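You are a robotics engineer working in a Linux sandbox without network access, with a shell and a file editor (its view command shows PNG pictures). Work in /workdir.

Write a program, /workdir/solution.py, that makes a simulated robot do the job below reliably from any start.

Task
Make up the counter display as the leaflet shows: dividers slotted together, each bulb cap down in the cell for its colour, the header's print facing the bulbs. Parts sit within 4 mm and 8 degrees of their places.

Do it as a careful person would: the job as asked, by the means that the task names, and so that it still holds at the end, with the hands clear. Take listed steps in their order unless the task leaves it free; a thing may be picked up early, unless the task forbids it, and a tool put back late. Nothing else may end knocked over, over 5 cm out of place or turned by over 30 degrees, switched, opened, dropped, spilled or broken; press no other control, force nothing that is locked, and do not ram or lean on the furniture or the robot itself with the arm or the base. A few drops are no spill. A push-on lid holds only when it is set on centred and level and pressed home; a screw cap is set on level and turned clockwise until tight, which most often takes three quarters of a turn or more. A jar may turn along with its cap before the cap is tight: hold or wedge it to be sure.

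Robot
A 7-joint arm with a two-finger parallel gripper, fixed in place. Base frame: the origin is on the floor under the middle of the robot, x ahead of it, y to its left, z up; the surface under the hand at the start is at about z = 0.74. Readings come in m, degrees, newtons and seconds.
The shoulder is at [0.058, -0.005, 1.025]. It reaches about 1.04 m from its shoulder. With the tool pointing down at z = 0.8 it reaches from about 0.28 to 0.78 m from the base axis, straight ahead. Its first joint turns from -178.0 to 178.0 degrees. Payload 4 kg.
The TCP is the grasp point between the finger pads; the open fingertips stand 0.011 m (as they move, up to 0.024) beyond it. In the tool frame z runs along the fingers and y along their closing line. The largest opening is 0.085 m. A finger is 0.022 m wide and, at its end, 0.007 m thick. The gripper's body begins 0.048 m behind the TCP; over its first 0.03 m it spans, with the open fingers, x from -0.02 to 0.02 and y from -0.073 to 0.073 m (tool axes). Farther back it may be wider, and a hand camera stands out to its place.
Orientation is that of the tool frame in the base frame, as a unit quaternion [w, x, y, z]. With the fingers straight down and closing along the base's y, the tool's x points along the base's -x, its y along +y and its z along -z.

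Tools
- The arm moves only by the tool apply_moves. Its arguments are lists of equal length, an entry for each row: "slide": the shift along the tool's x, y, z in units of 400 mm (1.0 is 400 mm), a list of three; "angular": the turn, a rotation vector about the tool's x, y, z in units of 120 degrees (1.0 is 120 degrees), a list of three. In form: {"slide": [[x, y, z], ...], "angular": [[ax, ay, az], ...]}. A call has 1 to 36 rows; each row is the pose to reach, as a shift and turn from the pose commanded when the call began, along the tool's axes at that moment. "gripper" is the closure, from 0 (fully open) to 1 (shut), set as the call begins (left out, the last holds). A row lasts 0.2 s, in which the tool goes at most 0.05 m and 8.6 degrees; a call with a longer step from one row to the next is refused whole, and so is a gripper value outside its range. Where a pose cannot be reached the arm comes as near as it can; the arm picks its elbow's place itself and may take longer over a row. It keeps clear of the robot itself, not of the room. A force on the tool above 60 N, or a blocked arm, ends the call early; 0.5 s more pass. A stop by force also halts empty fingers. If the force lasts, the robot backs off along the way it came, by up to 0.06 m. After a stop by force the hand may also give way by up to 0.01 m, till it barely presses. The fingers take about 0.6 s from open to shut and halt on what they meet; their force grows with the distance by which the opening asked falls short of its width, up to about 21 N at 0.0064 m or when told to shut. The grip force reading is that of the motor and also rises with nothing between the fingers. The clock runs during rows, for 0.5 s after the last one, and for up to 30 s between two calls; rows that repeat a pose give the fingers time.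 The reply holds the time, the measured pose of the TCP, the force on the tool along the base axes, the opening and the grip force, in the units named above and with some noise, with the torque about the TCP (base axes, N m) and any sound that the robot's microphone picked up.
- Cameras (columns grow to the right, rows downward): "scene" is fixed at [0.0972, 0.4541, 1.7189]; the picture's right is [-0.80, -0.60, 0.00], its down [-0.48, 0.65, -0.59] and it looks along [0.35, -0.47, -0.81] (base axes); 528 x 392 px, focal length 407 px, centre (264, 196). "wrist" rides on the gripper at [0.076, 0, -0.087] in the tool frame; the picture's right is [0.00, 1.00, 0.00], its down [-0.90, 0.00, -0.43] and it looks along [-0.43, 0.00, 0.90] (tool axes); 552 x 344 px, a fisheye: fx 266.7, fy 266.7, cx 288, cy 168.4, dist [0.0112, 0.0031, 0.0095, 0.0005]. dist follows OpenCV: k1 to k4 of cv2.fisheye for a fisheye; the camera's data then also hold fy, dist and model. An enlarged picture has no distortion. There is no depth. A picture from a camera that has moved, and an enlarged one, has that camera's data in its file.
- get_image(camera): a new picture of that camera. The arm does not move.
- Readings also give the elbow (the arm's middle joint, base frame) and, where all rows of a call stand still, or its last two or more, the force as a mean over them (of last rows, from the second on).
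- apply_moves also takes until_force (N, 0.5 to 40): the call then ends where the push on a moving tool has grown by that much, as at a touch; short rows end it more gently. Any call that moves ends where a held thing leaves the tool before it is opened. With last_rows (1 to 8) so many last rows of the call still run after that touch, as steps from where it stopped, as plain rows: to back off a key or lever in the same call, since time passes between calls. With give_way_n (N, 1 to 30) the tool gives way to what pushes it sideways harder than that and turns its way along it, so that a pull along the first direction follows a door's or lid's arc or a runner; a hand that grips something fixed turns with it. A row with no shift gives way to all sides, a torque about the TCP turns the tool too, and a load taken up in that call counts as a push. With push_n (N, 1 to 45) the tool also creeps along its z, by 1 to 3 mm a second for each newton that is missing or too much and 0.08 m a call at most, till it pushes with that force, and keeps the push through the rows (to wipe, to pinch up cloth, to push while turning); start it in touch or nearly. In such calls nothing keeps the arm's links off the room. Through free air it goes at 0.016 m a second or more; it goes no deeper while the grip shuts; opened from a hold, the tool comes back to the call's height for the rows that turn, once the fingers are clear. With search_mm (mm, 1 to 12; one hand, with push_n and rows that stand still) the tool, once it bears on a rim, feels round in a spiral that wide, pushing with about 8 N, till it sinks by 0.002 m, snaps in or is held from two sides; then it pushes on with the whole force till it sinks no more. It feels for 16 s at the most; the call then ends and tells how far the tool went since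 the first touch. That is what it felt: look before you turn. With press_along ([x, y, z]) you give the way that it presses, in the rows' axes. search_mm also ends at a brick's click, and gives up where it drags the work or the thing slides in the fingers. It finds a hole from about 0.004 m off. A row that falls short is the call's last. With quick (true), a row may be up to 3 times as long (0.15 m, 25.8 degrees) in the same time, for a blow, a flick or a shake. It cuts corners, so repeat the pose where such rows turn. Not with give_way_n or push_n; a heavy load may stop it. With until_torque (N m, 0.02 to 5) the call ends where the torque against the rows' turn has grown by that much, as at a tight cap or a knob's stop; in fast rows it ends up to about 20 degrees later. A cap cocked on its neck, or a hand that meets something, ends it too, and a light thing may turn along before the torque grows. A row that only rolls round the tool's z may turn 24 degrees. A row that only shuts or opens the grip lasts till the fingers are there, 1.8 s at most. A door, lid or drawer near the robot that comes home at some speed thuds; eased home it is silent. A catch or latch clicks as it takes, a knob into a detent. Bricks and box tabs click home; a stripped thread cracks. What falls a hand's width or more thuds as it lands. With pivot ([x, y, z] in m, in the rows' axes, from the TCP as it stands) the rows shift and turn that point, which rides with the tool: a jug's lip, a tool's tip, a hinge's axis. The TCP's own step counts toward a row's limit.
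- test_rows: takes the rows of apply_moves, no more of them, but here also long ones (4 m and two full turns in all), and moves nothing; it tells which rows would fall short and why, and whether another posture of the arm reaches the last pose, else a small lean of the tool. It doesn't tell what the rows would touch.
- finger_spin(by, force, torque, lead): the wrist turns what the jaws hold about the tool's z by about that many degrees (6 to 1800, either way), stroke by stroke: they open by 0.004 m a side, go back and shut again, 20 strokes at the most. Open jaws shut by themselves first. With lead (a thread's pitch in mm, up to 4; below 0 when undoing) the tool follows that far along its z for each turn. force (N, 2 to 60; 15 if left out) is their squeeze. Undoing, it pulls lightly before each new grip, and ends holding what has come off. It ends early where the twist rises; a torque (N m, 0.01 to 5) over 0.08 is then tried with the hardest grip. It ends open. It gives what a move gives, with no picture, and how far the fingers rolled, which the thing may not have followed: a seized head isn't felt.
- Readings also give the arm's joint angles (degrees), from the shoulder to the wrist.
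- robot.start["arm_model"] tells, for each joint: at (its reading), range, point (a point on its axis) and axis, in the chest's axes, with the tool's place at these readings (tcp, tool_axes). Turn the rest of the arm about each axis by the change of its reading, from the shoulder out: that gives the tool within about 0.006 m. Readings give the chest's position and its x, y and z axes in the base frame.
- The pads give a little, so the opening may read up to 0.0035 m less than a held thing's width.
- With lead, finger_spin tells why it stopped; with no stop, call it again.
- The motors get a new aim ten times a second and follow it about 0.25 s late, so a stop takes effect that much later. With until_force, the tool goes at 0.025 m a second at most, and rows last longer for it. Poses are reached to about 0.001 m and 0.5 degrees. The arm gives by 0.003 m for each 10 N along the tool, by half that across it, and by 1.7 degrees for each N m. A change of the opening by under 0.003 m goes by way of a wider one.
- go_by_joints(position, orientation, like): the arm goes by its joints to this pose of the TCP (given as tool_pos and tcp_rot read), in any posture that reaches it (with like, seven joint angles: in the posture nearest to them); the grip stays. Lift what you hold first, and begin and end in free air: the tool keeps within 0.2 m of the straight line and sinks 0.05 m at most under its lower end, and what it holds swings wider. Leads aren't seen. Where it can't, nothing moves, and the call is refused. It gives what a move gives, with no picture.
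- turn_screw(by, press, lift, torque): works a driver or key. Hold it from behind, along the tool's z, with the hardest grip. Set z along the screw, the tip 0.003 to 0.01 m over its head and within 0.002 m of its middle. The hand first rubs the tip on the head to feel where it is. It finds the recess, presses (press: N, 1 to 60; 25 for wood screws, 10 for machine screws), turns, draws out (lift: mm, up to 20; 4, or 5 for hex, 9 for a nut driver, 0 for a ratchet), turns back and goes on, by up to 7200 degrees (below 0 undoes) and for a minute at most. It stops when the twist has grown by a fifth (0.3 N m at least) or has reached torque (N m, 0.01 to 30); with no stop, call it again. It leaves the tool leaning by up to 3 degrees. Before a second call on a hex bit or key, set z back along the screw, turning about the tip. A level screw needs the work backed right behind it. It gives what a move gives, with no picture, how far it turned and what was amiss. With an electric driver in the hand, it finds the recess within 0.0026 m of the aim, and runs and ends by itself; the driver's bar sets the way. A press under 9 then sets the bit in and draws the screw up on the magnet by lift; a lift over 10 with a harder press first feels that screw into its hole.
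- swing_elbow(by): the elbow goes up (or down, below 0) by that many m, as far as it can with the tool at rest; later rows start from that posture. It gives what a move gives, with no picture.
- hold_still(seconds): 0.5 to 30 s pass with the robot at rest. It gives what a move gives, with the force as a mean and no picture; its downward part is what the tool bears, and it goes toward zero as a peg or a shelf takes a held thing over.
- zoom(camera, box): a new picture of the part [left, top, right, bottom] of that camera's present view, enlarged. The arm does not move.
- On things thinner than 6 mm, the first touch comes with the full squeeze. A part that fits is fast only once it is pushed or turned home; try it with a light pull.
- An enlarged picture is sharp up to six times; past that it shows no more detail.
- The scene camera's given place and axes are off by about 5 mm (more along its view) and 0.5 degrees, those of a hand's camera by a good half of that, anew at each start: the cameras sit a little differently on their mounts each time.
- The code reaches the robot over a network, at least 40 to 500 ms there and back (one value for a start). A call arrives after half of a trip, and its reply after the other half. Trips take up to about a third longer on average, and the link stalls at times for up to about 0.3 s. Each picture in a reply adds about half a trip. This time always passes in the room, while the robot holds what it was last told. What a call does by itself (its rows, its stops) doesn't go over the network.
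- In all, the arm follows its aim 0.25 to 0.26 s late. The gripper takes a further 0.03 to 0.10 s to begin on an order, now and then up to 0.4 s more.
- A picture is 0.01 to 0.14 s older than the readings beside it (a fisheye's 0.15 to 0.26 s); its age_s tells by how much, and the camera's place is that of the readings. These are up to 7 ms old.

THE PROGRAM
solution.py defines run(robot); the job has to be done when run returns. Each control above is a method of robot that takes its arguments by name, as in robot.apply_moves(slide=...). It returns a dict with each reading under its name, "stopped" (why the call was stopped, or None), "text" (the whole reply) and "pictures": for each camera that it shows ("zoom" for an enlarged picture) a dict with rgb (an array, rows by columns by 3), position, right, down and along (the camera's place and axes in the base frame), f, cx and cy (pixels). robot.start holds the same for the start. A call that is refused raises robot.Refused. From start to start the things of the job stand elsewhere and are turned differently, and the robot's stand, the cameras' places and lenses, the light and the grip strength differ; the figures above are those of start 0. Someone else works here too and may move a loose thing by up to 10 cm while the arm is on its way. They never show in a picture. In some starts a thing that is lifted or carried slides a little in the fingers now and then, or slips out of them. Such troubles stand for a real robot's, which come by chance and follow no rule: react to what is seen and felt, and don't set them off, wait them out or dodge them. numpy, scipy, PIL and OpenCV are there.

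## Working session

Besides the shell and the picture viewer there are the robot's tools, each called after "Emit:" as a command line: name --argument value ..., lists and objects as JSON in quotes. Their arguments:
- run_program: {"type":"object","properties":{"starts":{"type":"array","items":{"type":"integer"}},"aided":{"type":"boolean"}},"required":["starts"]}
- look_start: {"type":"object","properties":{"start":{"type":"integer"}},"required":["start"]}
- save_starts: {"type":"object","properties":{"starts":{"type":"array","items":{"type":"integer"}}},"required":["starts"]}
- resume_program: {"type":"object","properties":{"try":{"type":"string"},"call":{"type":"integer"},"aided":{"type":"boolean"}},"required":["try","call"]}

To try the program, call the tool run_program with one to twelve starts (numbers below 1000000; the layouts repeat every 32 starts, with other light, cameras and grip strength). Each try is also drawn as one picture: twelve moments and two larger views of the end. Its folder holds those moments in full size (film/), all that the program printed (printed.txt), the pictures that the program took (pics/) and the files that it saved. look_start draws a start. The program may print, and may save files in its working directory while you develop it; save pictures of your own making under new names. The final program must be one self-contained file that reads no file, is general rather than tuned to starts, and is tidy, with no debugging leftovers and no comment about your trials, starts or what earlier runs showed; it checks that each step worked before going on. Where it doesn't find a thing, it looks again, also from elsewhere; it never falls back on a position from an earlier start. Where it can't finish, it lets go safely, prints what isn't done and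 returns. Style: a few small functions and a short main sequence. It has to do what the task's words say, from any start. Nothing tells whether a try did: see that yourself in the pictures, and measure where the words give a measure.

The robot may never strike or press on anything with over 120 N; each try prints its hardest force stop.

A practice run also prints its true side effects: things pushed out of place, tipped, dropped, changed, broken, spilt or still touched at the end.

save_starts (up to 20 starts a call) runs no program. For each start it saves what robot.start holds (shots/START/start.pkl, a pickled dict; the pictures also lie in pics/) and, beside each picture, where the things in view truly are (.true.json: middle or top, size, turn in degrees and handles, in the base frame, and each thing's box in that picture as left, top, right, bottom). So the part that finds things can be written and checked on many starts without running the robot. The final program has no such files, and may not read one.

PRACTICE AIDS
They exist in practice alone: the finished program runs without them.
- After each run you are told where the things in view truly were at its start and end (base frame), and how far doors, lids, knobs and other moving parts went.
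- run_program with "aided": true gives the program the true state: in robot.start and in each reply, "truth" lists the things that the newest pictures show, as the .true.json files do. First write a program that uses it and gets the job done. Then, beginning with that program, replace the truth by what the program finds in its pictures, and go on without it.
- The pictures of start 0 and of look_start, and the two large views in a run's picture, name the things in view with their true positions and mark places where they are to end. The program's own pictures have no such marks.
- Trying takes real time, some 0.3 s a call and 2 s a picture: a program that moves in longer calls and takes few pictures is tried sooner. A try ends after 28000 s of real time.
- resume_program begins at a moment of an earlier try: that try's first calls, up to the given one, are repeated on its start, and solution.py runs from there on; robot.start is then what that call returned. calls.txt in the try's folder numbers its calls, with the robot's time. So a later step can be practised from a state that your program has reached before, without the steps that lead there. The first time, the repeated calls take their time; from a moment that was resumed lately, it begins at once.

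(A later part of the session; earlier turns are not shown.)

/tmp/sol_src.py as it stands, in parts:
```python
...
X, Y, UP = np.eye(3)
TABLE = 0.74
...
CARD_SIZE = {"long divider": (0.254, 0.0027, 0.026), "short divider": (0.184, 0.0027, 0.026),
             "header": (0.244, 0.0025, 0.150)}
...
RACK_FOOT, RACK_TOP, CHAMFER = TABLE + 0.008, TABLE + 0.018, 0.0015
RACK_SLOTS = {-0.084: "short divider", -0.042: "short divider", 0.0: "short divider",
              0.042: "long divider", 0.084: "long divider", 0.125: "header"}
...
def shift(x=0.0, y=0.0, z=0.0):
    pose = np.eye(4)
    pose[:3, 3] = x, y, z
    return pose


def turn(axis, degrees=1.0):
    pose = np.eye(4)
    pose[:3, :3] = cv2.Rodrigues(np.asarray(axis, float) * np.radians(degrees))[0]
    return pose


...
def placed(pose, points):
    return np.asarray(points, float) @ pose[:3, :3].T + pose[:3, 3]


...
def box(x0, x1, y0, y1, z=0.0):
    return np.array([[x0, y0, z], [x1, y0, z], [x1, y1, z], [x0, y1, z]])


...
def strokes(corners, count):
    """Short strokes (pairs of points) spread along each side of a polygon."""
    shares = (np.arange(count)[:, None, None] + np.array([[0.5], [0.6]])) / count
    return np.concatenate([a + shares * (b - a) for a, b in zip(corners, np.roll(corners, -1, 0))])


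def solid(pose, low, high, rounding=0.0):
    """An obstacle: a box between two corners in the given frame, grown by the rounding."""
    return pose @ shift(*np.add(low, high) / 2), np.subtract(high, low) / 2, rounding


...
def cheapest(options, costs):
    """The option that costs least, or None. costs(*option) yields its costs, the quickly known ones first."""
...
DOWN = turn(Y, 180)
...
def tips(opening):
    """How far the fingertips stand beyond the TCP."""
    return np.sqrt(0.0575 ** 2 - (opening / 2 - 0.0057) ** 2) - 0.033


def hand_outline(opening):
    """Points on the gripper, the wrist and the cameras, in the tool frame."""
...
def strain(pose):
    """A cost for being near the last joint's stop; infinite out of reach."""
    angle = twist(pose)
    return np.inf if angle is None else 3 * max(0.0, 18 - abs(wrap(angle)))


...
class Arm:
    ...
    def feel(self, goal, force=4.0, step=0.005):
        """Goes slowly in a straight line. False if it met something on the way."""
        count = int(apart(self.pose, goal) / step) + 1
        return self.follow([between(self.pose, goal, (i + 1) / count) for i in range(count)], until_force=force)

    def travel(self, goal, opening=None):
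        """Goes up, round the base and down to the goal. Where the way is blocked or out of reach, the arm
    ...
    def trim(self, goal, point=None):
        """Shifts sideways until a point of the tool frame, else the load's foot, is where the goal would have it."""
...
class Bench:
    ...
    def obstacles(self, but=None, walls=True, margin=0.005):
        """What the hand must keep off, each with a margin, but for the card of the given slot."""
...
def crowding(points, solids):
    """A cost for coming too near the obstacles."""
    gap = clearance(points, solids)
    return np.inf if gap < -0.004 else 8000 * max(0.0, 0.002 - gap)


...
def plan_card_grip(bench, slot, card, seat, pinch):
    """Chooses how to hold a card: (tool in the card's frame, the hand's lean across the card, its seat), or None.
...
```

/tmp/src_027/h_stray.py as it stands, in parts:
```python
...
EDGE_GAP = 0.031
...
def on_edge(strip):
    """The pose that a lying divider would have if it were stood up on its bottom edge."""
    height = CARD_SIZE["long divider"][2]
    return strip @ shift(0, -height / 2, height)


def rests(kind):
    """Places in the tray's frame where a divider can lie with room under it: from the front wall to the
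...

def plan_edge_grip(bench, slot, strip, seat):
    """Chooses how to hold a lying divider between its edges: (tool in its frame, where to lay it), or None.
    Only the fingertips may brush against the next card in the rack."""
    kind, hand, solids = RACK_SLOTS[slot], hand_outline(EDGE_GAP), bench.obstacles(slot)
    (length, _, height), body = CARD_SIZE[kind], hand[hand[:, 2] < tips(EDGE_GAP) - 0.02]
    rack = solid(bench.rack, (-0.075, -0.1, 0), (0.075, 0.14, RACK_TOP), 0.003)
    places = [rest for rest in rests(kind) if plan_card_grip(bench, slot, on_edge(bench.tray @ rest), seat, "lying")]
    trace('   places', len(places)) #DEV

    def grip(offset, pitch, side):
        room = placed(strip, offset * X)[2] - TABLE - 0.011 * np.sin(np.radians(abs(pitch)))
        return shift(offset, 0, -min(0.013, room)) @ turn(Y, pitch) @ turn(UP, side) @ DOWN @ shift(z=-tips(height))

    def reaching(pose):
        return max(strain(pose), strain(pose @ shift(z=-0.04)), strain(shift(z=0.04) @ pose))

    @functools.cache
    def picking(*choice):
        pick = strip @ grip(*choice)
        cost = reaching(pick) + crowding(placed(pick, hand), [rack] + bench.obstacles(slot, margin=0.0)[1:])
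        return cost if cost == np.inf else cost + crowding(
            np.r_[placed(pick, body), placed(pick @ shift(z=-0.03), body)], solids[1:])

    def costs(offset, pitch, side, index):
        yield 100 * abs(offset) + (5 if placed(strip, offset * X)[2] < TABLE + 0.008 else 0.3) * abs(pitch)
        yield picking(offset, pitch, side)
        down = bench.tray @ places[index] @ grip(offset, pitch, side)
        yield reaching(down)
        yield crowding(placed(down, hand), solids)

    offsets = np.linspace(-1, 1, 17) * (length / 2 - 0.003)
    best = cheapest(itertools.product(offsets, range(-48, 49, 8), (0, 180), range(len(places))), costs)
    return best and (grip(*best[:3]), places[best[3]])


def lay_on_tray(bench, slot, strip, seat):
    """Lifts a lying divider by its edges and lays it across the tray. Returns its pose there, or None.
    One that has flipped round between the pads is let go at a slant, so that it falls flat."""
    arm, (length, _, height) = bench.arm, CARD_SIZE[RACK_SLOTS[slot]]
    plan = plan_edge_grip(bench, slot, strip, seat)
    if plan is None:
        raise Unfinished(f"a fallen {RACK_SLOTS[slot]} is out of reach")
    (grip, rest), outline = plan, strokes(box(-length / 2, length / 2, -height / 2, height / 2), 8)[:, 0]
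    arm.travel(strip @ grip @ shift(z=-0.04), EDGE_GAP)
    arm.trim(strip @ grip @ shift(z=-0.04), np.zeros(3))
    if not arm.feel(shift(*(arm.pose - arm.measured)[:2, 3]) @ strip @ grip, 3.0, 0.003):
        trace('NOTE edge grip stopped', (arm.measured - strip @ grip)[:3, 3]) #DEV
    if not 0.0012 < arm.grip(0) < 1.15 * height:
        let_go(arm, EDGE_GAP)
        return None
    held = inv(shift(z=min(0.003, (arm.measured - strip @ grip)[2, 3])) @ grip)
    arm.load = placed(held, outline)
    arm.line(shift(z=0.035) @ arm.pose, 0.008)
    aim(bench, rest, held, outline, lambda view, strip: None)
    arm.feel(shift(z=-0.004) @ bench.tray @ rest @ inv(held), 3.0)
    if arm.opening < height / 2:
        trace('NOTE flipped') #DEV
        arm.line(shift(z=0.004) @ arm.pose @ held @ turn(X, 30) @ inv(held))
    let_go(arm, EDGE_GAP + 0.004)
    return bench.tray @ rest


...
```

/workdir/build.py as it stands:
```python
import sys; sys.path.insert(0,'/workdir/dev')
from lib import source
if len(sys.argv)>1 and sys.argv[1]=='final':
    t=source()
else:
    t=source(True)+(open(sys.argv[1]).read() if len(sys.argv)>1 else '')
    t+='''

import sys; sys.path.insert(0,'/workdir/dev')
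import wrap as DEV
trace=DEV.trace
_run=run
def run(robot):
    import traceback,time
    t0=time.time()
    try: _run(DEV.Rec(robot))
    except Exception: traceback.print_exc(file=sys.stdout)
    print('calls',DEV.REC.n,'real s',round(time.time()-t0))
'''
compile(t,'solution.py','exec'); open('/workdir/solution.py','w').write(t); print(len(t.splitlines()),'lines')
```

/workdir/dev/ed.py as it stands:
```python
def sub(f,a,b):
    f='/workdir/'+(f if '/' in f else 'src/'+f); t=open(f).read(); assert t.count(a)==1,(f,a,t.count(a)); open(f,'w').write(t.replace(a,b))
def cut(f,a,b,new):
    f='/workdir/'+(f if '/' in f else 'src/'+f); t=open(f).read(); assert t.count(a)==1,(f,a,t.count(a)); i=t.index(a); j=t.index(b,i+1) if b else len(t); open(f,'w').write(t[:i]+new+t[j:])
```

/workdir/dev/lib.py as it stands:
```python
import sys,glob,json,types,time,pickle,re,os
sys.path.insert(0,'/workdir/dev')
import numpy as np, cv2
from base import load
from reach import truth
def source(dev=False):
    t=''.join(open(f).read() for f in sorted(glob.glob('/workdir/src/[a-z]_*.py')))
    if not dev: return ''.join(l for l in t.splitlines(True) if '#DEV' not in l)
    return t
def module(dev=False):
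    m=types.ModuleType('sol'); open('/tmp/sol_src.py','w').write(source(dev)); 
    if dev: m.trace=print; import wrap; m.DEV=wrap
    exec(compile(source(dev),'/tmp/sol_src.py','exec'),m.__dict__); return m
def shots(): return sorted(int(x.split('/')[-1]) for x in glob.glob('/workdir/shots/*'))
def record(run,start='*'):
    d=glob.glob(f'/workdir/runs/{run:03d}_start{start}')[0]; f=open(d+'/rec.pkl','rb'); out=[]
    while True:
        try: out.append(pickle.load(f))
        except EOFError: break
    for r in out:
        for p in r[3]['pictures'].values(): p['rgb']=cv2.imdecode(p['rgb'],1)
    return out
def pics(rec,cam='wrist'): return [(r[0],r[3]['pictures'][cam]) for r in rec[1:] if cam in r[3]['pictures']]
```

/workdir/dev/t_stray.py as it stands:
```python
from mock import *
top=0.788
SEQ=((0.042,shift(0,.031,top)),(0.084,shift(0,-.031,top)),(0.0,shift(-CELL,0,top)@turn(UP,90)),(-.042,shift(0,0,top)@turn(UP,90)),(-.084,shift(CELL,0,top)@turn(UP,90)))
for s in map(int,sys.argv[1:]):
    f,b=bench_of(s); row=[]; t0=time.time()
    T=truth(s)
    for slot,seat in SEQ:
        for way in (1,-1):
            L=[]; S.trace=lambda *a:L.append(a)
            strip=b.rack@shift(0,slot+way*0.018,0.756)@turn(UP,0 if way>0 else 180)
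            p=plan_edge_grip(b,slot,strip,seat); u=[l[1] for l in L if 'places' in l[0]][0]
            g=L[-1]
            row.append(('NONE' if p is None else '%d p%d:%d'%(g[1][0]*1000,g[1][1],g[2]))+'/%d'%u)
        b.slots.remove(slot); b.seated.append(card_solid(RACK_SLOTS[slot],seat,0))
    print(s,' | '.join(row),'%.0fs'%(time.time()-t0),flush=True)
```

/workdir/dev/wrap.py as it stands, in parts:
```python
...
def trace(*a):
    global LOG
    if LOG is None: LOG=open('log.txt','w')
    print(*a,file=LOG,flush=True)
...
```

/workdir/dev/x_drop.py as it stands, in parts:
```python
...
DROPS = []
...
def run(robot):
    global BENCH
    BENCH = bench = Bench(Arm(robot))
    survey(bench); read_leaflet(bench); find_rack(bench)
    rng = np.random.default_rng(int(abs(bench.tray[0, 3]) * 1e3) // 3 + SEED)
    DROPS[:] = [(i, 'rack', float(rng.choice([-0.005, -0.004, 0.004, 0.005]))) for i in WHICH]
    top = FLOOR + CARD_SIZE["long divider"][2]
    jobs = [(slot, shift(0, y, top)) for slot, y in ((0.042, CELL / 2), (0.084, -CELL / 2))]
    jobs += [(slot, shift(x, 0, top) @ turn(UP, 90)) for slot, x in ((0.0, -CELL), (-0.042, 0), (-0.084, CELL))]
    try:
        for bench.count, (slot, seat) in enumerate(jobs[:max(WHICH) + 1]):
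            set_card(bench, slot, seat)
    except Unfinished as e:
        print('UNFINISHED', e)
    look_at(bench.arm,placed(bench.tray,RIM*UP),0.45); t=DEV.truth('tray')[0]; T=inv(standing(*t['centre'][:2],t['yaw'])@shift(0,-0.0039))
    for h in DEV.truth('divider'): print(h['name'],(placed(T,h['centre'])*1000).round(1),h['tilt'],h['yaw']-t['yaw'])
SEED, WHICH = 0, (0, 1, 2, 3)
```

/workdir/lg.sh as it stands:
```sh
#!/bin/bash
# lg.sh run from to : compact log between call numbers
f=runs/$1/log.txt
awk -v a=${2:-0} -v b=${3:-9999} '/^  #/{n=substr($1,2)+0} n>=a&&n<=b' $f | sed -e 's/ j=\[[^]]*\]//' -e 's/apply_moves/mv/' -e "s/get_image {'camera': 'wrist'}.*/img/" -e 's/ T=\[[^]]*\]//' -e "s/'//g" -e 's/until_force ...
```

```bash
cd /workdir && cat > /tmp/e.py <<'EOF'
import sys; sys.path.insert(0,'/workdir/dev')
from ed import *
cut('h_stray.py','def plan_edge_grip','def lay_on_tray','''def plan_edge_grip(bench, slot, strip, seat):
    """Chooses how to hold a lying divider between its edges: (tool in its frame, the hand's lean across it, where
    to lay it), or None. Only the fingertips may brush against the next card in the rack."""
    kind, hand, solids = RACK_SLOTS[slot], hand_outline(EDGE_GAP), bench.obstacles(slot)
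    (length, _, height), body = CARD_SIZE[kind], hand[hand[:, 2] < tips(EDGE_GAP) - 0.02]
    bare = [solid(bench.rack, (-0.075, -0.1, 0), (0.075, 0.14, RACK_TOP), 0.003)] + bench.obstacles(slot, margin=0.0)[1:]
    places = [rest for rest in rests(kind) if plan_card_grip(bench, slot, on_edge(bench.tray @ rest), seat, "lying")]
    trace('   places', len(places)) #DEV

    def grip(offset, pitch, roll, side):
        room = placed(strip, offset * X)[2] - TABLE - np.sin(np.radians(np.abs([pitch, roll]))) @ (0.011, 0.024)
        return shift(offset, 0, -min(0.013, room)) @ turn(Y, pitch) @ turn(UP, side) @ DOWN @ shift(z=-tips(height))

    def reaching(pose):
        return max(strain(pose), strain(pose @ shift(z=-0.04)), strain(shift(z=0.04) @ pose))

    @functools.cache
    def picking(offset, pitch, roll, side):
        pick = strip @ turn(X, roll) @ grip(offset, pitch, roll, side)
        cost = reaching(pick) + crowding(placed(pick, hand), bare)
        return cost if cost == np.inf else cost + crowding(
            np.r_[placed(pick, body), placed(pick @ shift(z=-0.03), body)], solids[1:])

    def costs(offset, pitch, roll, side, index):
        on_table = placed(strip, offset * X)[2] < TABLE + 0.008
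        yield 100 * abs(offset) + (5 * (abs(pitch) + abs(roll)) if on_table else 0.5 * abs(pitch) + (roll - 12) ** 2 / 15)
        yield picking(offset, pitch, roll, side)
        down = bench.tray @ places[index] @ grip(offset, pitch, roll, side)
        yield reaching(down)
        yield crowding(placed(down, hand), solids)

    offsets = np.linspace(-1, 1, 17) * (length / 2 - 0.003)
    best = cheapest(itertools.product(offsets, range(-40, 41, 8), range(-12, 29, 4), (0, 180), range(len(places))), costs)
    return best and (grip(*best[:4]), turn(X, best[2]), places[best[4]])


''')
sub('h_stray.py','''    (grip, rest), outline = plan, strokes(box(-length / 2, length / 2, -height / 2, height / 2), 8)[:, 0]
    arm.travel(strip @ grip @ shift(z=-0.04), EDGE_GAP)
    arm.trim(strip @ grip @ shift(z=-0.04), np.zeros(3))
    if not arm.feel(shift(*(arm.pose - arm.measured)[:2, 3]) @ strip @ grip, 3.0, 0.003):
        trace('NOTE edge grip stopped', (arm.measured - strip @ grip)[:3, 3]) #DEV
''','''    (grip, lean, rest), outline = plan, strokes(box(-length / 2, length / 2, -height / 2, height / 2), 8)[:, 0]
    pick = strip @ lean @ grip
    arm.travel(pick @ shift(z=-0.04), EDGE_GAP)
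    arm.trim(pick @ shift(z=-0.04), np.zeros(3))
    arm.feel(shift(*(arm.pose - arm.measured)[:2, 3]) @ pick, 3.0, 0.003)
    trace('NOTE edge grip off', (arm.measured - pick)[:3, 3]) #DEV
''')
sub('h_stray.py','(arm.measured - strip @ grip)[2, 3]','(arm.measured - pick)[2, 3]')
sub('dev/t_stray.py',"'%d p%d:%d'%(g[1][0]*1000,g[1][1],g[2])","'%d p%d r%d:%d'%(g[1][0]*1000,g[1][1],g[1][2],g[2])")
EOF
python /tmp/e.py; cd dev && (timeout 550 python t_stray.py 0 1 2 4 5 6 8 9 11 > /tmp/ts_a.txt 2>&1 & timeout 550 python t_stray.py 13 15 17 18 26 27 28 29 31 > /tmp/ts_b.txt 2>&1; wait); cat /tmp/ts_a.txt /tmp/ts_b.txt
```

```text
0 -124 p-16 r28:39/4 | -124 p0 r12:12/4 | -124 p-16 r28:64/4 | -124 p-16 r-8:47/4 | 89 p0 r12:24/8 | -89 p0 r24:36/8 | 89 p0 r12:24/8 | -89 p0 r24:36/8 | 89 p0 r12:24/8 | -89 p0 r12:24/8 52s
1 124 p0 r24:40/4 | -124 p0 r4:16/4 | 124 p8 r28:78/4 | -124 p-24 r8:37/4 | 89 p0 r12:24/8 | -89 p-16 r16:37/8 | 89 p0 r12:24/8 | -89 p-16 r16:37/8 | -89 p0 r12:24/8 | -89 p0 r12:24/8 51s
2 -124 p-16 r28:39/4 | -124 p0 r8:13/4 | 124 p16 r28:64/4 | -124 p-16 r-8:47/4 | -89 p0 r12:24/8 | -89 p-16 r16:37/8 | -89 p0 r12:24/8 | -89 p0 r24:36/8 | -89 p0 r12:24/8 | 89 p0 r12:24/8 57s
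4 -124 p-16 r28:39/4 | -124 p0 r12:12/4 | 124 p24 r28:61/4 | -124 p-16 r-8:47/4 | -89 p0 r12:24/8 | -89 p0 r24:36/8 | -89 p0 r12:24/8 | -89 p0 r24:36/8 | -89 p0 r12:24/8 | 89 p0 r12:24/8 69s
5 -124 p-16 r28:39/4 | -124 p0 r12:12/4 | 124 p24 r20:56/4 | -124 p-24 r8:25/4 | -89 p0 r12:24/8 | -89 p0 r24:36/8 | -89 p0 r12:24/8 | -89 p0 r24:36/8 | -89 p0 r12:24/8 | 89 p0 r12:24/8 69s
6 124 p8 r28:39/4 | -124 p0 r12:12/4 | 124 p8 r28:78/4 | -124 p-16 r-8:47/4 | 89 p0 r12:24/8 | -89 p0 r24:36/8 | -89 p0 r12:24/8 | -89 p0 r24:36/8 | -89 p0 r12:24/8 | -89 p0 r12:24/8 63s
8 124 p16 r28:39/4 | -124 p0 r12:12/4 | 124 p16 r28:64/4 | -124 p-16 r-8:47/4 | -89 p0 r12:24/8 | -89 p0 r24:36/8 | -89 p0 r12:24/8 | -89 p0 r24:36/8 | -89 p0 r12:24/8 | -89 p0 r12:24/8 46s
9 -124 p-16 r28:39/4 | -124 p0 r12:12/4 | -124 p-8 r28:78/4 | -124 p-16 r-8:47/4 | -89 p0 r12:24/8 | -89 p0 r24:36/8 | -89 p0 r12:24/8 | -89 p0 r24:36/8 | -89 p0 r12:24/8 | 89 p0 r12:24/8 53s
11 -124 p-16 r28:39/4 | -124 p0 r12:12/4 | -124 p-24 r28:41/4 | -124 p-24 r8:25/4 | 89 p0 r12:24/8 | -89 p0 r24:36/8 | -89 p0 r12:24/8 | -89 p0 r24:36/8 | -89 p0 r12:24/8 | -89 p0 r12:24/8 63s
13 -124 p-16 r28:39/4 | -124 p0 r12:12/4 | 124 p32 r8:52/4 | -124 p-24 r8:25/4 | -89 p0 r12:24/8 | -89 p0 r24:36/8 | -89 p0 r12:24/8 | -89 p0 r24:36/8 | -89 p0 r12:24/8 | -89 p0 r12:24/8 45s
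15 -124 p-16 r28:39/4 | -124 p0 r12:12/4 | -124 p-24 r28:41/4 | -124 p-24 r8:25/4 | -89 p0 r12:24/8 | -89 p0 r24:36/8 | -89 p0 r12:24/8 | 89 p0 r24:36/8 | -89 p0 r12:24/8 | -89 p0 r12:24/8 51s
17 -124 p0 r28:39/4 | -124 p0 r12:12/4 | -124 p0 r28:92/4 | -124 p0 r-12:50/4 | -89 p0 r12:24/8 | 89 p0 r24:36/8 | -89 p0 r12:24/8 | 89 p0 r24:36/8 | -89 p0 r12:24/8 | -89 p0 r12:24/8 65s
18 -124 p-16 r28:39/2 | -124 p0 r12:12/2 | -124 p-24 r28:41/2 | -124 p-24 r8:30/2 | 89 p0 r12:24/4 | 89 p0 r24:36/4 | 89 p0 r12:24/4 | 89 p0 r24:36/4 | 89 p0 r12:24/4 | 89 p0 r12:24/4 82s
26 -124 p-16 r28:39/4 | -124 p0 r8:13/4 | 124 p32 r24:39/4 | -124 p-16 r-8:47/4 | 89 p0 r12:24/8 | -89 p-8 r16:41/8 | -89 p0 r12:24/8 | -89 p0 r24:36/8 | -89 p0 r12:24/8 | -89 p0 r12:24/8 65s
27 124 p8 r28:39/2 | -124 p0 r12:12/2 | 124 p24 r16:73/2 | -124 p-24 r8:25/2 | 89 p0 r12:24/4 | -89 p-8 r24:37/4 | 89 p0 r12:24/4 | -89 p-8 r24:37/4 | 89 p0 r12:24/4 | -89 p-32 r12:25/4 73s
28 -124 p-16 r28:39/2 | -124 p0 r12:12/2 | 124 p16 r28:64/2 | -124 p-16 r-8:47/2 | -89 p0 r12:24/4 | -89 p0 r24:36/4 | -89 p0 r12:24/4 | -89 p0 r24:36/4 | -89 p0 r12:24/4 | -89 p0 r12:24/4 83s
29 -124 p-8 r28:39/4 | -124 p0 r12:12/4 | 124 p0 r28:92/4 | -124 p0 r-12:50/4 | 89 p0 r12:24/8 | -89 p0 r24:36/8 | 89 p0 r12:24/8 | -89 p0 r24:36/8 | 89 p0 r12:24/8 | -89 p0 r12:24/8 69s
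```

```bash
cd /workdir && python - <<'EOF'
import sys; sys.path.insert(0,'dev')
from ed import *
sub('dev/x_drop.py',"    DROPS[:] = [(i, 'rack', float(rng.choice([-0.005, -0.004, 0.004, 0.005]))) for i in WHICH]",
"    DROPS[:] = [(0, 'rack', 0.005), (1, 'rack', float(rng.choice([-0.005, 0.005]))), (2, 'rack', -0.005)]")
sub('dev/x_drop.py',"SEED, WHICH = 0, (0, 1, 2, 3)","SEED, WHICH = 0, (0, 1, 2)")
EOF
python build.py dev/x_drop.py
```

```text
1442 lines
```

Emit:
run_program --starts '[16,18,0,2]' --aided true

```text
start 16: the program ran to its end; ended at 575 s after 262 calls; force stops 0; side effects: none; picture: runs/028_start16/film.png
truly, at the start (base frame, m): display tray middle [0.251, 0.424, 0.769], turned -124.0 degrees; long divider middle [0.073, 0.684, 0.761], turned -34.0 degrees; long divider middle [0.096, 0.719, 0.761], turned -34.0 degrees; short divider middle [0.003, 0.579, 0.761], turned -34.0 degrees; short divider middle [0.026, 0.614, 0.761], turned -34.0 degrees; short divider middle [0.049, 0.649, 0.761], turned -34.0 degrees; header card middle [0.118, 0.752, 0.823], turned -34.0 degrees; yellow party bulb middle [0.374, 0.597, 0.776], turned 148.0 degrees; blue party bulb middle [0.466, 0.076, 0.776], turned 56.0 degrees; green party bulb middle [0.756, 0.342, 0.776], turned 29.0 degrees; red party bulb middle [0.611, 0.449, 0.776], turned 127.0 degrees; blue party bulb middle [0.473, 0.484, 0.776], turned 26.0 degrees; green party bulb middle [0.647, 0.062, 0.776], turned -73.0 degrees; red party bulb middle [0.654, 0.363, 0.776], turned -101.0 degrees; yellow party bulb middle [0.494, 0.248, 0.78], turned -45.0 degrees; green party bulb middle [0.551, -0.002, 0.776], turned 31.0 degrees
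truly, at the end (base frame, m): display tray middle [0.25, 0.424, 0.769], turned -124.0 degrees; long divider middle [0.273, 0.409, 0.775], turned 56.0 degrees; long divider middle [0.222, 0.444, 0.775], turned -124.0 degrees; short divider middle [0.002, 0.583, 0.761], turned -35.0 degrees; short divider middle [0.026, 0.618, 0.761], turned -35.0 degrees; short divider middle [0.283, 0.478, 0.775], turned -34.0 degrees; header card middle [0.124, 0.758, 0.823], turned -35.0 degrees; yellow party bulb middle [0.374, 0.597, 0.776], turned 148.0 degrees; blue party bulb middle [0.466, 0.076, 0.776], turned 56.0 degrees; green party bulb middle [0.756, 0.342, 0.776], turned 29.0 degrees; red party bulb middle [0.611, 0.449, 0.776], turned 127.0 degrees; blue party bulb middle [0.473, 0.484, 0.776], turned 26.0 degrees; green party bulb middle [0.647, 0.062, 0.776], turned -73.0 degrees; red party bulb middle [0.654, 0.363, 0.776], turned -101.0 degrees; yellow party bulb middle [0.494, 0.248, 0.78], turned -45.0 degrees; green party bulb middle [0.551, -0.002, 0.776], turned 31.0 degrees
long divider [ -0.4  31.4 775. ] 0 180.0
long divider [ -0.9 -30.5 775. ] 0 0.0
short divider [   6.9 -290.6  761. ] 0 89.0
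short divider [ -35.6 -290.3  761. ] 0 89.0
short divider [-63.2   1.1 775. ] 0 90.0
calls 262 real s 444

start 18: the program ran to its end; ended at 406 s after 202 calls; force stops 0; side effects: none; picture: runs/028_start18/film.png
truly, at the start (base frame, m): display tray middle [0.438, 0.421, 0.769], turned 46.0 degrees; long divider middle [0.217, 0.582, 0.761], turned -41.0 degrees; long divider middle [0.244, 0.613, 0.761], turned -41.0 degrees; short divider middle [0.135, 0.486, 0.761], turned -41.0 degrees; short divider middle [0.162, 0.518, 0.761], turned -41.0 degrees; short divider middle [0.189, 0.55, 0.761], turned -41.0 degrees; header card middle [0.27, 0.644, 0.823], turned -41.0 degrees; yellow party bulb middle [0.676, 0.062, 0.776], turned -101.0 degrees; blue party bulb middle [0.657, 0.378, 0.776], turned 124.0 degrees; green party bulb middle [0.587, 0.029, 0.776], turned -109.0 degrees; red party bulb middle [0.238, 0.297, 0.776], turned -70.0 degrees; blue party bulb middle [0.573, 0.169, 0.78], turned -45.0 degrees; green party bulb middle [0.489, 0.048, 0.776], turned -83.0 degrees; red party bulb middle [0.431, 0.115, 0.776], turned 98.0 degrees; yellow party bulb middle [0.306, 0.254, 0.776], turned 79.0 degrees; green party bulb middle [0.354, 0.198, 0.776], turned -139.0 degrees
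truly, at the end (base frame, m): display tray middle [0.438, 0.421, 0.769], turned 46.0 degrees; long divider middle [0.418, 0.441, 0.775], turned 47.0 degrees; long divider middle [0.244, 0.614, 0.761], turned -41.0 degrees; short divider middle [0.134, 0.487, 0.761], turned -41.0 degrees; short divider middle [0.162, 0.519, 0.761], turned -41.0 degrees; short divider middle [0.189, 0.551, 0.761], turned -41.0 degrees; header card middle [0.275, 0.649, 0.823], turned -41.0 degrees; yellow party bulb middle [0.676, 0.062, 0.776], turned -101.0 degrees; blue party bulb middle [0.657, 0.378, 0.776], turned 124.0 degrees; green party bulb middle [0.587, 0.029, 0.776], turned -109.0 degrees; red party bulb middle [0.238, 0.297, 0.776], turned -70.0 degrees; blue party bulb middle [0.573, 0.169, 0.78], turned -45.0 degrees; green party bulb middle [0.489, 0.048, 0.776], turned -83.0 degrees; red party bulb middle [0.431, 0.115, 0.776], turned 98.0 degrees; yellow party bulb middle [0.306, 0.254, 0.776], turned 79.0 degrees; green party bulb middle [0.354, 0.198, 0.776], turned -139.0 degrees
UNFINISHED a long divider could not be taken
long divider [  0.5  32.2 775. ] 0 1.0
long divider [  4.1 277.5 761. ] 0 -87.0
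short divider [-163.7  268.4  761. ] 0 -87.0
short divider [-121.2  270.5  761. ] 0 -87.0
short divider [-79.5 273.3 761. ] 0 -87.0
calls 202 real s 369

start 0: the program ran to its end; ended at 430 s after 179 calls; force stops 0; side effects: none; picture: runs/028_start0/film.png
truly, at the start (base frame, m): display tray middle [0.551, -0.004, 0.769], turned -90.0 degrees; long divider middle [0.588, 0.308, 0.761], turned -91.0 degrees; long divider middle [0.63, 0.307, 0.761], turned -91.0 degrees; short divider middle [0.462, 0.311, 0.761], turned -91.0 degrees; short divider middle [0.504, 0.31, 0.761], turned -91.0 degrees; short divider middle [0.546, 0.309, 0.761], turned -91.0 degrees; header card middle [0.669, 0.306, 0.823], turned -91.0 degrees; yellow party bulb middle [0.586, -0.468, 0.776], turned -158.0 degrees; blue party bulb middle [0.653, -0.403, 0.776], turned -90.0 degrees; green party bulb middle [0.306, -0.331, 0.776], turned -177.0 degrees; red party bulb middle [0.327, -0.252, 0.776], turned -65.0 degrees; blue party bulb middle [0.475, -0.336, 0.78], turned -90.0 degrees; green party bulb middle [0.369, -0.408, 0.776], turned 4.0 degrees; red party bulb middle [0.475, -0.212, 0.78], turned -90.0 degrees; yellow party bulb middle [0.351, -0.102, 0.776], turned 152.0 degrees; green party bulb middle [0.639, -0.277, 0.776], turned 79.0 degrees
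truly, at the end (base frame, m): display tray middle [0.551, -0.004, 0.769], turned -90.0 degrees; long divider middle [0.578, -0.003, 0.775], turned -90.0 degrees; long divider middle [0.516, -0.004, 0.775], turned 90.0 degrees; short divider middle [0.468, 0.314, 0.761], turned -93.0 degrees; short divider middle [0.51, 0.312, 0.761], turned -92.0 degrees; short divider middle [0.546, 0.059, 0.775], turned -179.0 degrees; header card middle [0.682, 0.304, 0.823], turned -92.0 degrees; yellow party bulb middle [0.586, -0.468, 0.776], turned -158.0 degrees; blue party bulb middle [0.653, -0.403, 0.776], turned -90.0 degrees; green party bulb middle [0.306, -0.331, 0.776], turned -177.0 degrees; red party bulb middle [0.327, -0.252, 0.776], turned -65.0 degrees; blue party bulb middle [0.475, -0.336, 0.78], turned -90.0 degrees; green party bulb middle [0.369, -0.408, 0.776], turned 4.0 degrees; red party bulb middle [0.475, -0.212, 0.78], turned -90.0 degrees; yellow party bulb middle [0.351, -0.102, 0.776], turned 152.0 degrees; green party bulb middle [0.639, -0.277, 0.776], turned 79.0 degrees
long divider [ -1.   30.9 775. ] 0 0.0
long divider [ -0.  -31.1 775. ] 0 180.0
short divider [-318.   -79.1  761. ] 0 -3.0
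short divider [-316.   -37.1  761. ] 0 -2.0
short divider [-63.   -1.1 775. ] 0 -89.0
calls 179 real s 327

start 2: the program ran to its end; ended at 184 s after 86 calls; force stops 0; side effects: cd long0 is still touched; picture: runs/028_start2/film.png
truly, at the start (base frame, m): display tray middle [0.367, 0.421, 0.769], turned -56.0 degrees; long divider middle [0.22, 0.688, 0.761], turned -36.0 degrees; long divider middle [0.244, 0.722, 0.761], turned -36.0 degrees; short divider middle [0.146, 0.586, 0.761], turned -36.0 degrees; short divider middle [0.17, 0.62, 0.761], turned -36.0 degrees; short divider middle [0.195, 0.654, 0.761], turned -36.0 degrees; header card middle [0.268, 0.754, 0.823], turned -36.0 degrees; yellow party bulb middle [0.59, 0.233, 0.78], turned -46.0 degrees; blue party bulb middle [0.459, 0.057, 0.776], turned 156.0 degrees; green party bulb middle [0.731, 0.051, 0.776], turned 134.0 degrees; red party bulb middle [0.529, 0.01, 0.776], turned -145.0 degrees; blue party bulb middle [0.615, 0.414, 0.776], turned 146.0 degrees; green party bulb middle [0.718, 0.257, 0.776], turned -157.0 degrees; red party bulb middle [0.267, 0.159, 0.776], turned -3.0 degrees; yellow party bulb middle [0.685, -0.016, 0.776], turned -31.0 degrees; green party bulb middle [0.376, 0.114, 0.776], turned -157.0 degrees
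truly, at the end (base frame, m): display tray middle [0.375, 0.447, 1.099], turned 135.0 degrees; long divider middle [0.356, 0.428, 1.111], turned 135.0 degrees; long divider middle [0.246, 0.723, 0.761], turned -36.0 degrees; short divider middle [0.146, 0.587, 0.761], turned -36.0 degrees; short divider middle [0.171, 0.621, 0.761], turned -36.0 degrees; short divider middle [0.196, 0.655, 0.761], turned -36.0 degrees; header card middle [0.27, 0.757, 0.823], turned -36.0 degrees; yellow party bulb middle [0.59, 0.233, 0.78], turned -46.0 degrees; blue party bulb middle [0.459, 0.057, 0.776], turned 156.0 degrees; green party bulb middle [0.731, 0.051, 0.776], turned 134.0 degrees; red party bulb middle [0.529, 0.01, 0.776], turned -145.0 degrees; blue party bulb middle [0.615, 0.414, 0.776], turned 146.0 degrees; green party bulb middle [0.718, 0.257, 0.776], turned -157.0 degrees; red party bulb middle [0.267, 0.159, 0.776], turned -3.0 degrees; yellow party bulb middle [0.685, -0.016, 0.776], turned -31.0 degrees; green party bulb middle [0.376, 0.114, 0.776], turned -157.0 degrees
UNFINISHED the tray was not found again
long divider [   0.    30.8 1111. ] 0 0.0
long divider [ 286.4 -100.   761. ] 0 -171.0
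short divider [260.9  66.8 761. ] 0 -171.0
short divider [267.3  25.1 761. ] 0 -171.0
short divider [273.7 -16.6 761. ] 0 -171.0
calls 86 real s 173
```

```bash
cd /workdir && python dev/ev.py 28; ./lg.sh 028_start2 20 72 175
```

```text
028_start0 (3 puts): #21 test drop rack 0.005; #25 card slipped; #31 strip 0.85 [0.605 0.307 0.757] top toward -1 slope 0.1; #34 edge grip off [-0.0006  0.0004 -0.0001]; #39 flipped; #44 strip 0.54 [ 0.551 -0.03   0.792] top toward -100 slope -3.8; #74 test drop rack 0.005; #78 card slipped; #84 strip 0.89 [0.618 0.309 0.759] top toward 174 slope -0.1; #87 edge grip off [ 0.0008 -0.0005 -0.0002]; #91 slid divider [ -0.4  -1.1 -11.3] tilt 83; #96 strip 0.6 [ 0.551 -0.045  0.792] top toward -89 slope -4.6; #125 test drop rack -0.005; #129 card slipped
028_start2 (1 puts): #21 test drop rack 0.005; #25 card slipped; #57 test drop rack -0.005; #61 card slipped; #69 strip 0.48 [0.398 0.443 0.786] top toward -145 slope -0.1; #73 edge grip off [0.0013 0.0015 0.0003]; #77 notray; #77 slid divider [-0.3 -0.1 -0.9] tilt 5
028_start16 (3 puts): #22 SLIP p=[0.0301, 0.7122, 0.8173]; #22 card slipped; #28 strip 0.88 [0.08  0.694 0.758] top toward 56 slope -0.3; #30 edge grip off [0.0007 0.0002 0.0002]; #35 flipped; #40 strip 0.73 [0.219 0.381 0.792] top toward 64 slope 5.1; #55 test drop rack 0.005; #59 card slipped; #65 strip 0.73 [0.219 0.382 0.792] top toward 65 slope 5.6; #67 edge grip off [ 0.0002 -0.0001 -0.0007]; #71 slid divider [  0.2  -0.4 -10.8] tilt 103; #76 strip 0.73 [0.23  0.391 0.792] top toward 56 slope 5.8; #105 test drop rack 0.005; #109 card slipped; #115 strip 0.87 [0.087 0.706 0.759] top toward -127 slope 0.2; #117 edge grip off [ 0.0002  0.0005 -0.0007]; #122 slid divider [ -4.7  -0.7 -10.4] tilt 102; #127 strip 0.73 [0.228 0.39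  0.792] top toward 55 slope 5.8; #157 test drop rack -0.005; #161 card slipped
028_start18 (1 puts): #22 test drop rack 0.005; #26 card slipped; #32 strip 0.87 [0.227 0.595 0.756] top toward 49 slope -0.2; #34 edge grip off [-0.0002 -0.0001  0.    ]; #40 flipped; #45 strip 0.66 [0.474 0.457 0.791] top toward -127 slope 4.9
  #20 mv {gripper: 1.0, rows: 1} t=47.7 p=[0.2635, 0.6571, 0.786] F=[-0.9, -0.9, 0.3] w=0.0022 g=17.4  
  #21 mv {rows: 7} t=49.8 p=[0.2633, 0.6572, 0.8163] F=[-0.6, 0.1, 0.3] w=0.0022 g=17.9  
NOTE test drop rack 0.005
  #22 mv {rows: 4} t=51.3 p=[0.265, 0.6604, 0.8171] F=[0.6, 0.1, -0.7] w=0.0022 g=17.8  
  #23 mv {rows: 5} t=52.8 p=[0.2668, 0.6614, 0.8093] F=[-0.2, 0.0, 0.5] w=0.0022 g=17.7  out of reach, approached as far as the arm can: row 2 (row 2: joint 4 at its end (1 is
  #24 mv {gripper: 0.765, rows: 1} t=53.9 p=[0.2667, 0.6615, 0.8096] F=[0.3, -0.2, 0.0] w=0.0203 g=0.1  
  #25 hold_still {seconds: 1.0} t=55.5 p=[0.2667, 0.6614, 0.8095] F=[-0.1, 0.7, 0.0] w=0.0203 g=0.0  
NOTE card slipped
  #26 mv {gripper: 0.776, rows: 1} t=56.3 p=[0.2667, 0.6614, 0.8095] F=[-0.6, -0.8, -0.3] w=0.0203 g=0.1  
  #27 mv {rows: 5} t=57.4 p=[0.2651, 0.6621, 0.8198] F=[-0.6, 0.2, 0.2] w=0.0203 g=0.0  out of reach, approached as far as the arm can: row 2 (row 2: joint 4 at its end (1 is 
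  #28 mv {rows: 19} t=62.1 p=[0.2549, 0.6331, 1.0217] F=[-0.8, 1.4, 0.8] w=0.0203 g=0.1  
  #29 img
   stray 0.31252733 [0.1857 0.5962 0.742 ]
  #30 mv {rows: 6} t=66.9 p=[0.2849, 0.5453, 1.0234] F=[0.0, 0.3, 0.6] w=0.0203 g=0.0  
  #31 img
   stray 0.30010524 [0.1585 0.569  0.742 ]
  #32 mv {rows: 7} t=71.9 p=[0.3562, 0.414, 1.0278] F=[0.1, -0.3, -1.2] w=0.0203 g=0.0  
  #33 img
   stray 0.2604752 [0.3004 0.5307 0.742 ]
  #34 mv {rows: 10} t=77.8 p=[0.2063, 0.6527, 0.9601] F=[-0.6, 0.4, 0.2] w=0.0203 g=0.2  
  #35 img
   rack [0.56, 0.17, 0.14] 0.0020000000000000018
GRIP ((0.05199999999999996), 180, 0, 0, 0) 3.9014635471478676
  #36 mv {gripper: 0.776, rows: 18} t=82.9 p=[0.2625, 0.6556, 0.8304] F=[0.3, -0.2, 0.3] w=0.0203 g=0.0  
  #37 img
   card fit [-0.001   0.0275] 30 28
   end 1 False -2.0 0.35870636 -0.22580276429653168
   TRUE card err mm [-0.8 -0.8  0. ] yaw -0.2 tilt 0
  #38 mv {uf: 4.0, rows: 9} t=85.7 p=[0.2626, 0.6575, 0.7877] F=[-0.6, 0.5, -0.4] w=0.0203 g=0.0  
  #39 mv {gripper: 1.0, rows: 1} t=86.8 p=[0.2626, 0.6576, 0.788] F=[-0.1, -0.4, 0.5] w=0.0026 g=17.8  
  #40 mv {rows: 7} t=88.8 p=[0.2625, 0.6577, 0.8181] F=[0.1, 0.0, -1.0] w=0.0026 g=17.0  
  #41 mv {rows: 16} t=92.7 p=[0.4207, 0.3952, 0.8679] F=[1.1, -0.7, -0.8] w=0.0026 g=17.4  
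  #42 img
   tray fit [-0.0001  0.0002 -0.065 ] [(19, 19), (24, 24), (14, 14), (2, 2), (95, 98)]
   end 1 False -0.2 0.3921272 -0.10492791235446905
   held [0.0008 0.     0.    ] tray [-0.0001  0.0002]
   TRUE held divider moved in hand mm (tool axes) [-0.3  1.2  0.1] left after look [-1.   1.2  0.1] tilt 0
  #43 mv {uf: 4.0, rows: 9} t=95.6 p=[0.4189, 0.3949, 0.8247] F=[-0.2, 0.2, 0.2] w=0.0026 g=17.7  
  #44 mv {rows: 2} t=96.6 p=[0.4187, 0.3937, 0.8246] F=[-1.2, 0.2, -0.6] w=0.0026 g=17.6  
  #45 mv {uf: 5.0, rows: 9} t=99.4 p=[0.4178, 0.3939, 0.8019] F=[-0.4, -0.5, 0.2] w=0.0026 g=18.1 stopped in row 9: force; the commanded pose now lies on the rows line, as far
   short of seat 0.0005694883221313285
  #46 mv {gripper: 0.847, rows: 1} t=100.4 p=[0.4178, 0.3939, 0.8018] F=[0.3, 0.3, -0.5] w=0.0129 g=0.1  
  #47 mv {rows: 5} t=102.0 p=[0.4183, 0.3935, 0.8512] F=[0.3, 0.3, -0.5] w=0.0129 g=0.1  
  #48 mv {rows: 11} t=105.0 p=[0.2515, 0.3864, 0.8867] F=[-0.4, 0.4, -0.4] w=0.0129 g=0.1  
  #49 img
   tray fit [-0.0009 -0.0006  0.1371] [(15, 15), (0, 0), (16, 16), (22, 23), (102, 104)]
   card fit [-0.0008 -0.2609] 26 28
   seated ends [-0.2 -1.4]
  #50 mv {rows: 12} t=108.5 p=[0.2158, 0.6985, 0.9611] F=[-0.5, 0.1, 0.5] w=0.0129 g=0.0  
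  #51 img
   rack [0.66, 0.27, 0.16] 0.0020000000000000018
GRIP ((-0.052000000000000005), 0, 0, 21, 0) 16.59931932533766
  #52 mv {gripper: 0.776, rows: 18} t=114.0 p=[0.1962, 0.7237, 0.9695] F=[-0.1, -1.1, 0.1] w=0.0189 g=0.1  
  #53 mv {gripper: 0.776, rows: 11} t=116.9 p=[0.1908, 0.7317, 0.8281] F=[-0.3, 0.4, 0.9] w=0.0189 g=0.0  
  #54 img
   card fit [-0.0008 -0.1547] 15 15
   end -1 False 1.5 0.31327873 -0.23556591570377347
   TRUE card err mm [-0.1 -0.2  0. ] yaw -0.1 tilt 0
  #55 mv {uf: 4.0, rows: 9} t=119.5 p=[0.1966, 0.7447, 0.7843] F=[0.1, -0.1, 0.1] w=0.0189 g=0.2  
  #56 mv {gripper: 1.0, rows: 1} t=120.6 p=[0.1956, 0.7437, 0.7855] F=[-1.5, -2.3, 0.4] w=0.003 g=18.1  
  #57 mv {rows: 7} t=122.6 p=[0.1955, 0.7438, 0.8159] F=[0.2, -0.6, -0.4] w=0.0023 g=17.6  
NOTE test drop rack -0.005
  #58 mv {rows: 4} t=124.1 p=[0.1923, 0.7399, 0.8158] F=[-0.1, 0.0, 0.3] w=0.0023 g=17.8  
  #59 mv {rows: 5} t=125.7 p=[0.1922, 0.7372, 0.7971] F=[-0.2, 0.3, -1.3] w=0.0023 g=16.9  
  #60 mv {gripper: 0.765, rows: 1} t=126.7 p=[0.1923, 0.7373, 0.7972] F=[-0.5, 0.4, -0.7] w=0.0199 g=0.1  
  #61 hold_still {seconds: 1.0} t=128.4 p=[0.1923, 0.7373, 0.7972] F=[-0.8, -0.6, -0.3] w=0.0199 g=0.1  
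NOTE card slipped
  #62 mv {gripper: 0.776, rows: 1} t=129.2 p=[0.1923, 0.7373, 0.7972] F=[-0.1, 0.5, -0.7] w=0.0199 g=0.1  
  #63 mv {rows: 5} t=130.8 p=[0.1826, 0.723, 0.8421] F=[0.3, -0.3, -0.7] w=0.0199 g=0.0  
  #64 mv {rows: 19} t=135.4 p=[0.1693, 0.6729, 1.0147] F=[0.6, 0.0, 0.2] w=0.0199 g=0.1  
  #65 img
   stray 0.28214934 [0.1899 0.5953 0.742 ]
  #66 mv {rows: 7} t=139.9 p=[0.2946, 0.5631, 1.0244] F=[-0.5, 1.1, -0.7] w=0.0199 g=0.1  
  #67 img
   stray 0.5174181 [0.3929 0.4365 0.774 ]
  #68 mv {rows: 8} t=144.6 p=[0.3684, 0.4187, 0.9123] F=[-0.4, 0.0, -0.2] w=0.0199 g=0.1  
  #69 img
   strip fit [-0.0024 -0.0046  0.0125  0.1396  0.589  -0.0009] [0. 1. 1. 1.] [np.float32(0.07632862), np.float32(0.008950837)]
NOTE strip 0.48 [0.398 0.443 0.786] top toward -145 slope -0.1
   TRUE strip err mm [ -0.7  11.5 -11.5] {name: long divider, centre: [0.389, 0.436, 0.775], size: [0.254, 0.003, 0.026], yaw: -56.0, tilt: 0, foot_top_z: [0.762, 0.788]}
GRIP ((0.05199999999999996), 180, 0, -45, 0) 31.69945509475416
GRIP ((-0.052000000000000005), 0, 0, -45, 0) 31.00315323626843
GRIP ((0.05199999999999996), 180, 0, -45, 0) 31.68651197396539
GRIP ((-0.052000000000000005), 0, 0, -45, 0) 30.992613595006137
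   places 4
GRIP ((0.0), 0, 8, 0, 1) 4.1913624384739165
  #70 mv {gripper: 0.635, rows: 19} t=150.2 p=[0.4037, 0.4461, 0.838] F=[0.7, -0.4, 0.7] w=0.0307 g=0.1  
  #71 mv {rows: 2} t=151.2 p=[0.4037, 0.446, 0.8383] F=[0.2, 0.2, 1.0] w=0.0307 g=0.0  
  #72 mv {rows: 2} t=152.2 p=[0.4026, 0.4474, 0.8383] F=[-0.7, 0.5, 0.2] w=0.0307 g=0.1  
```

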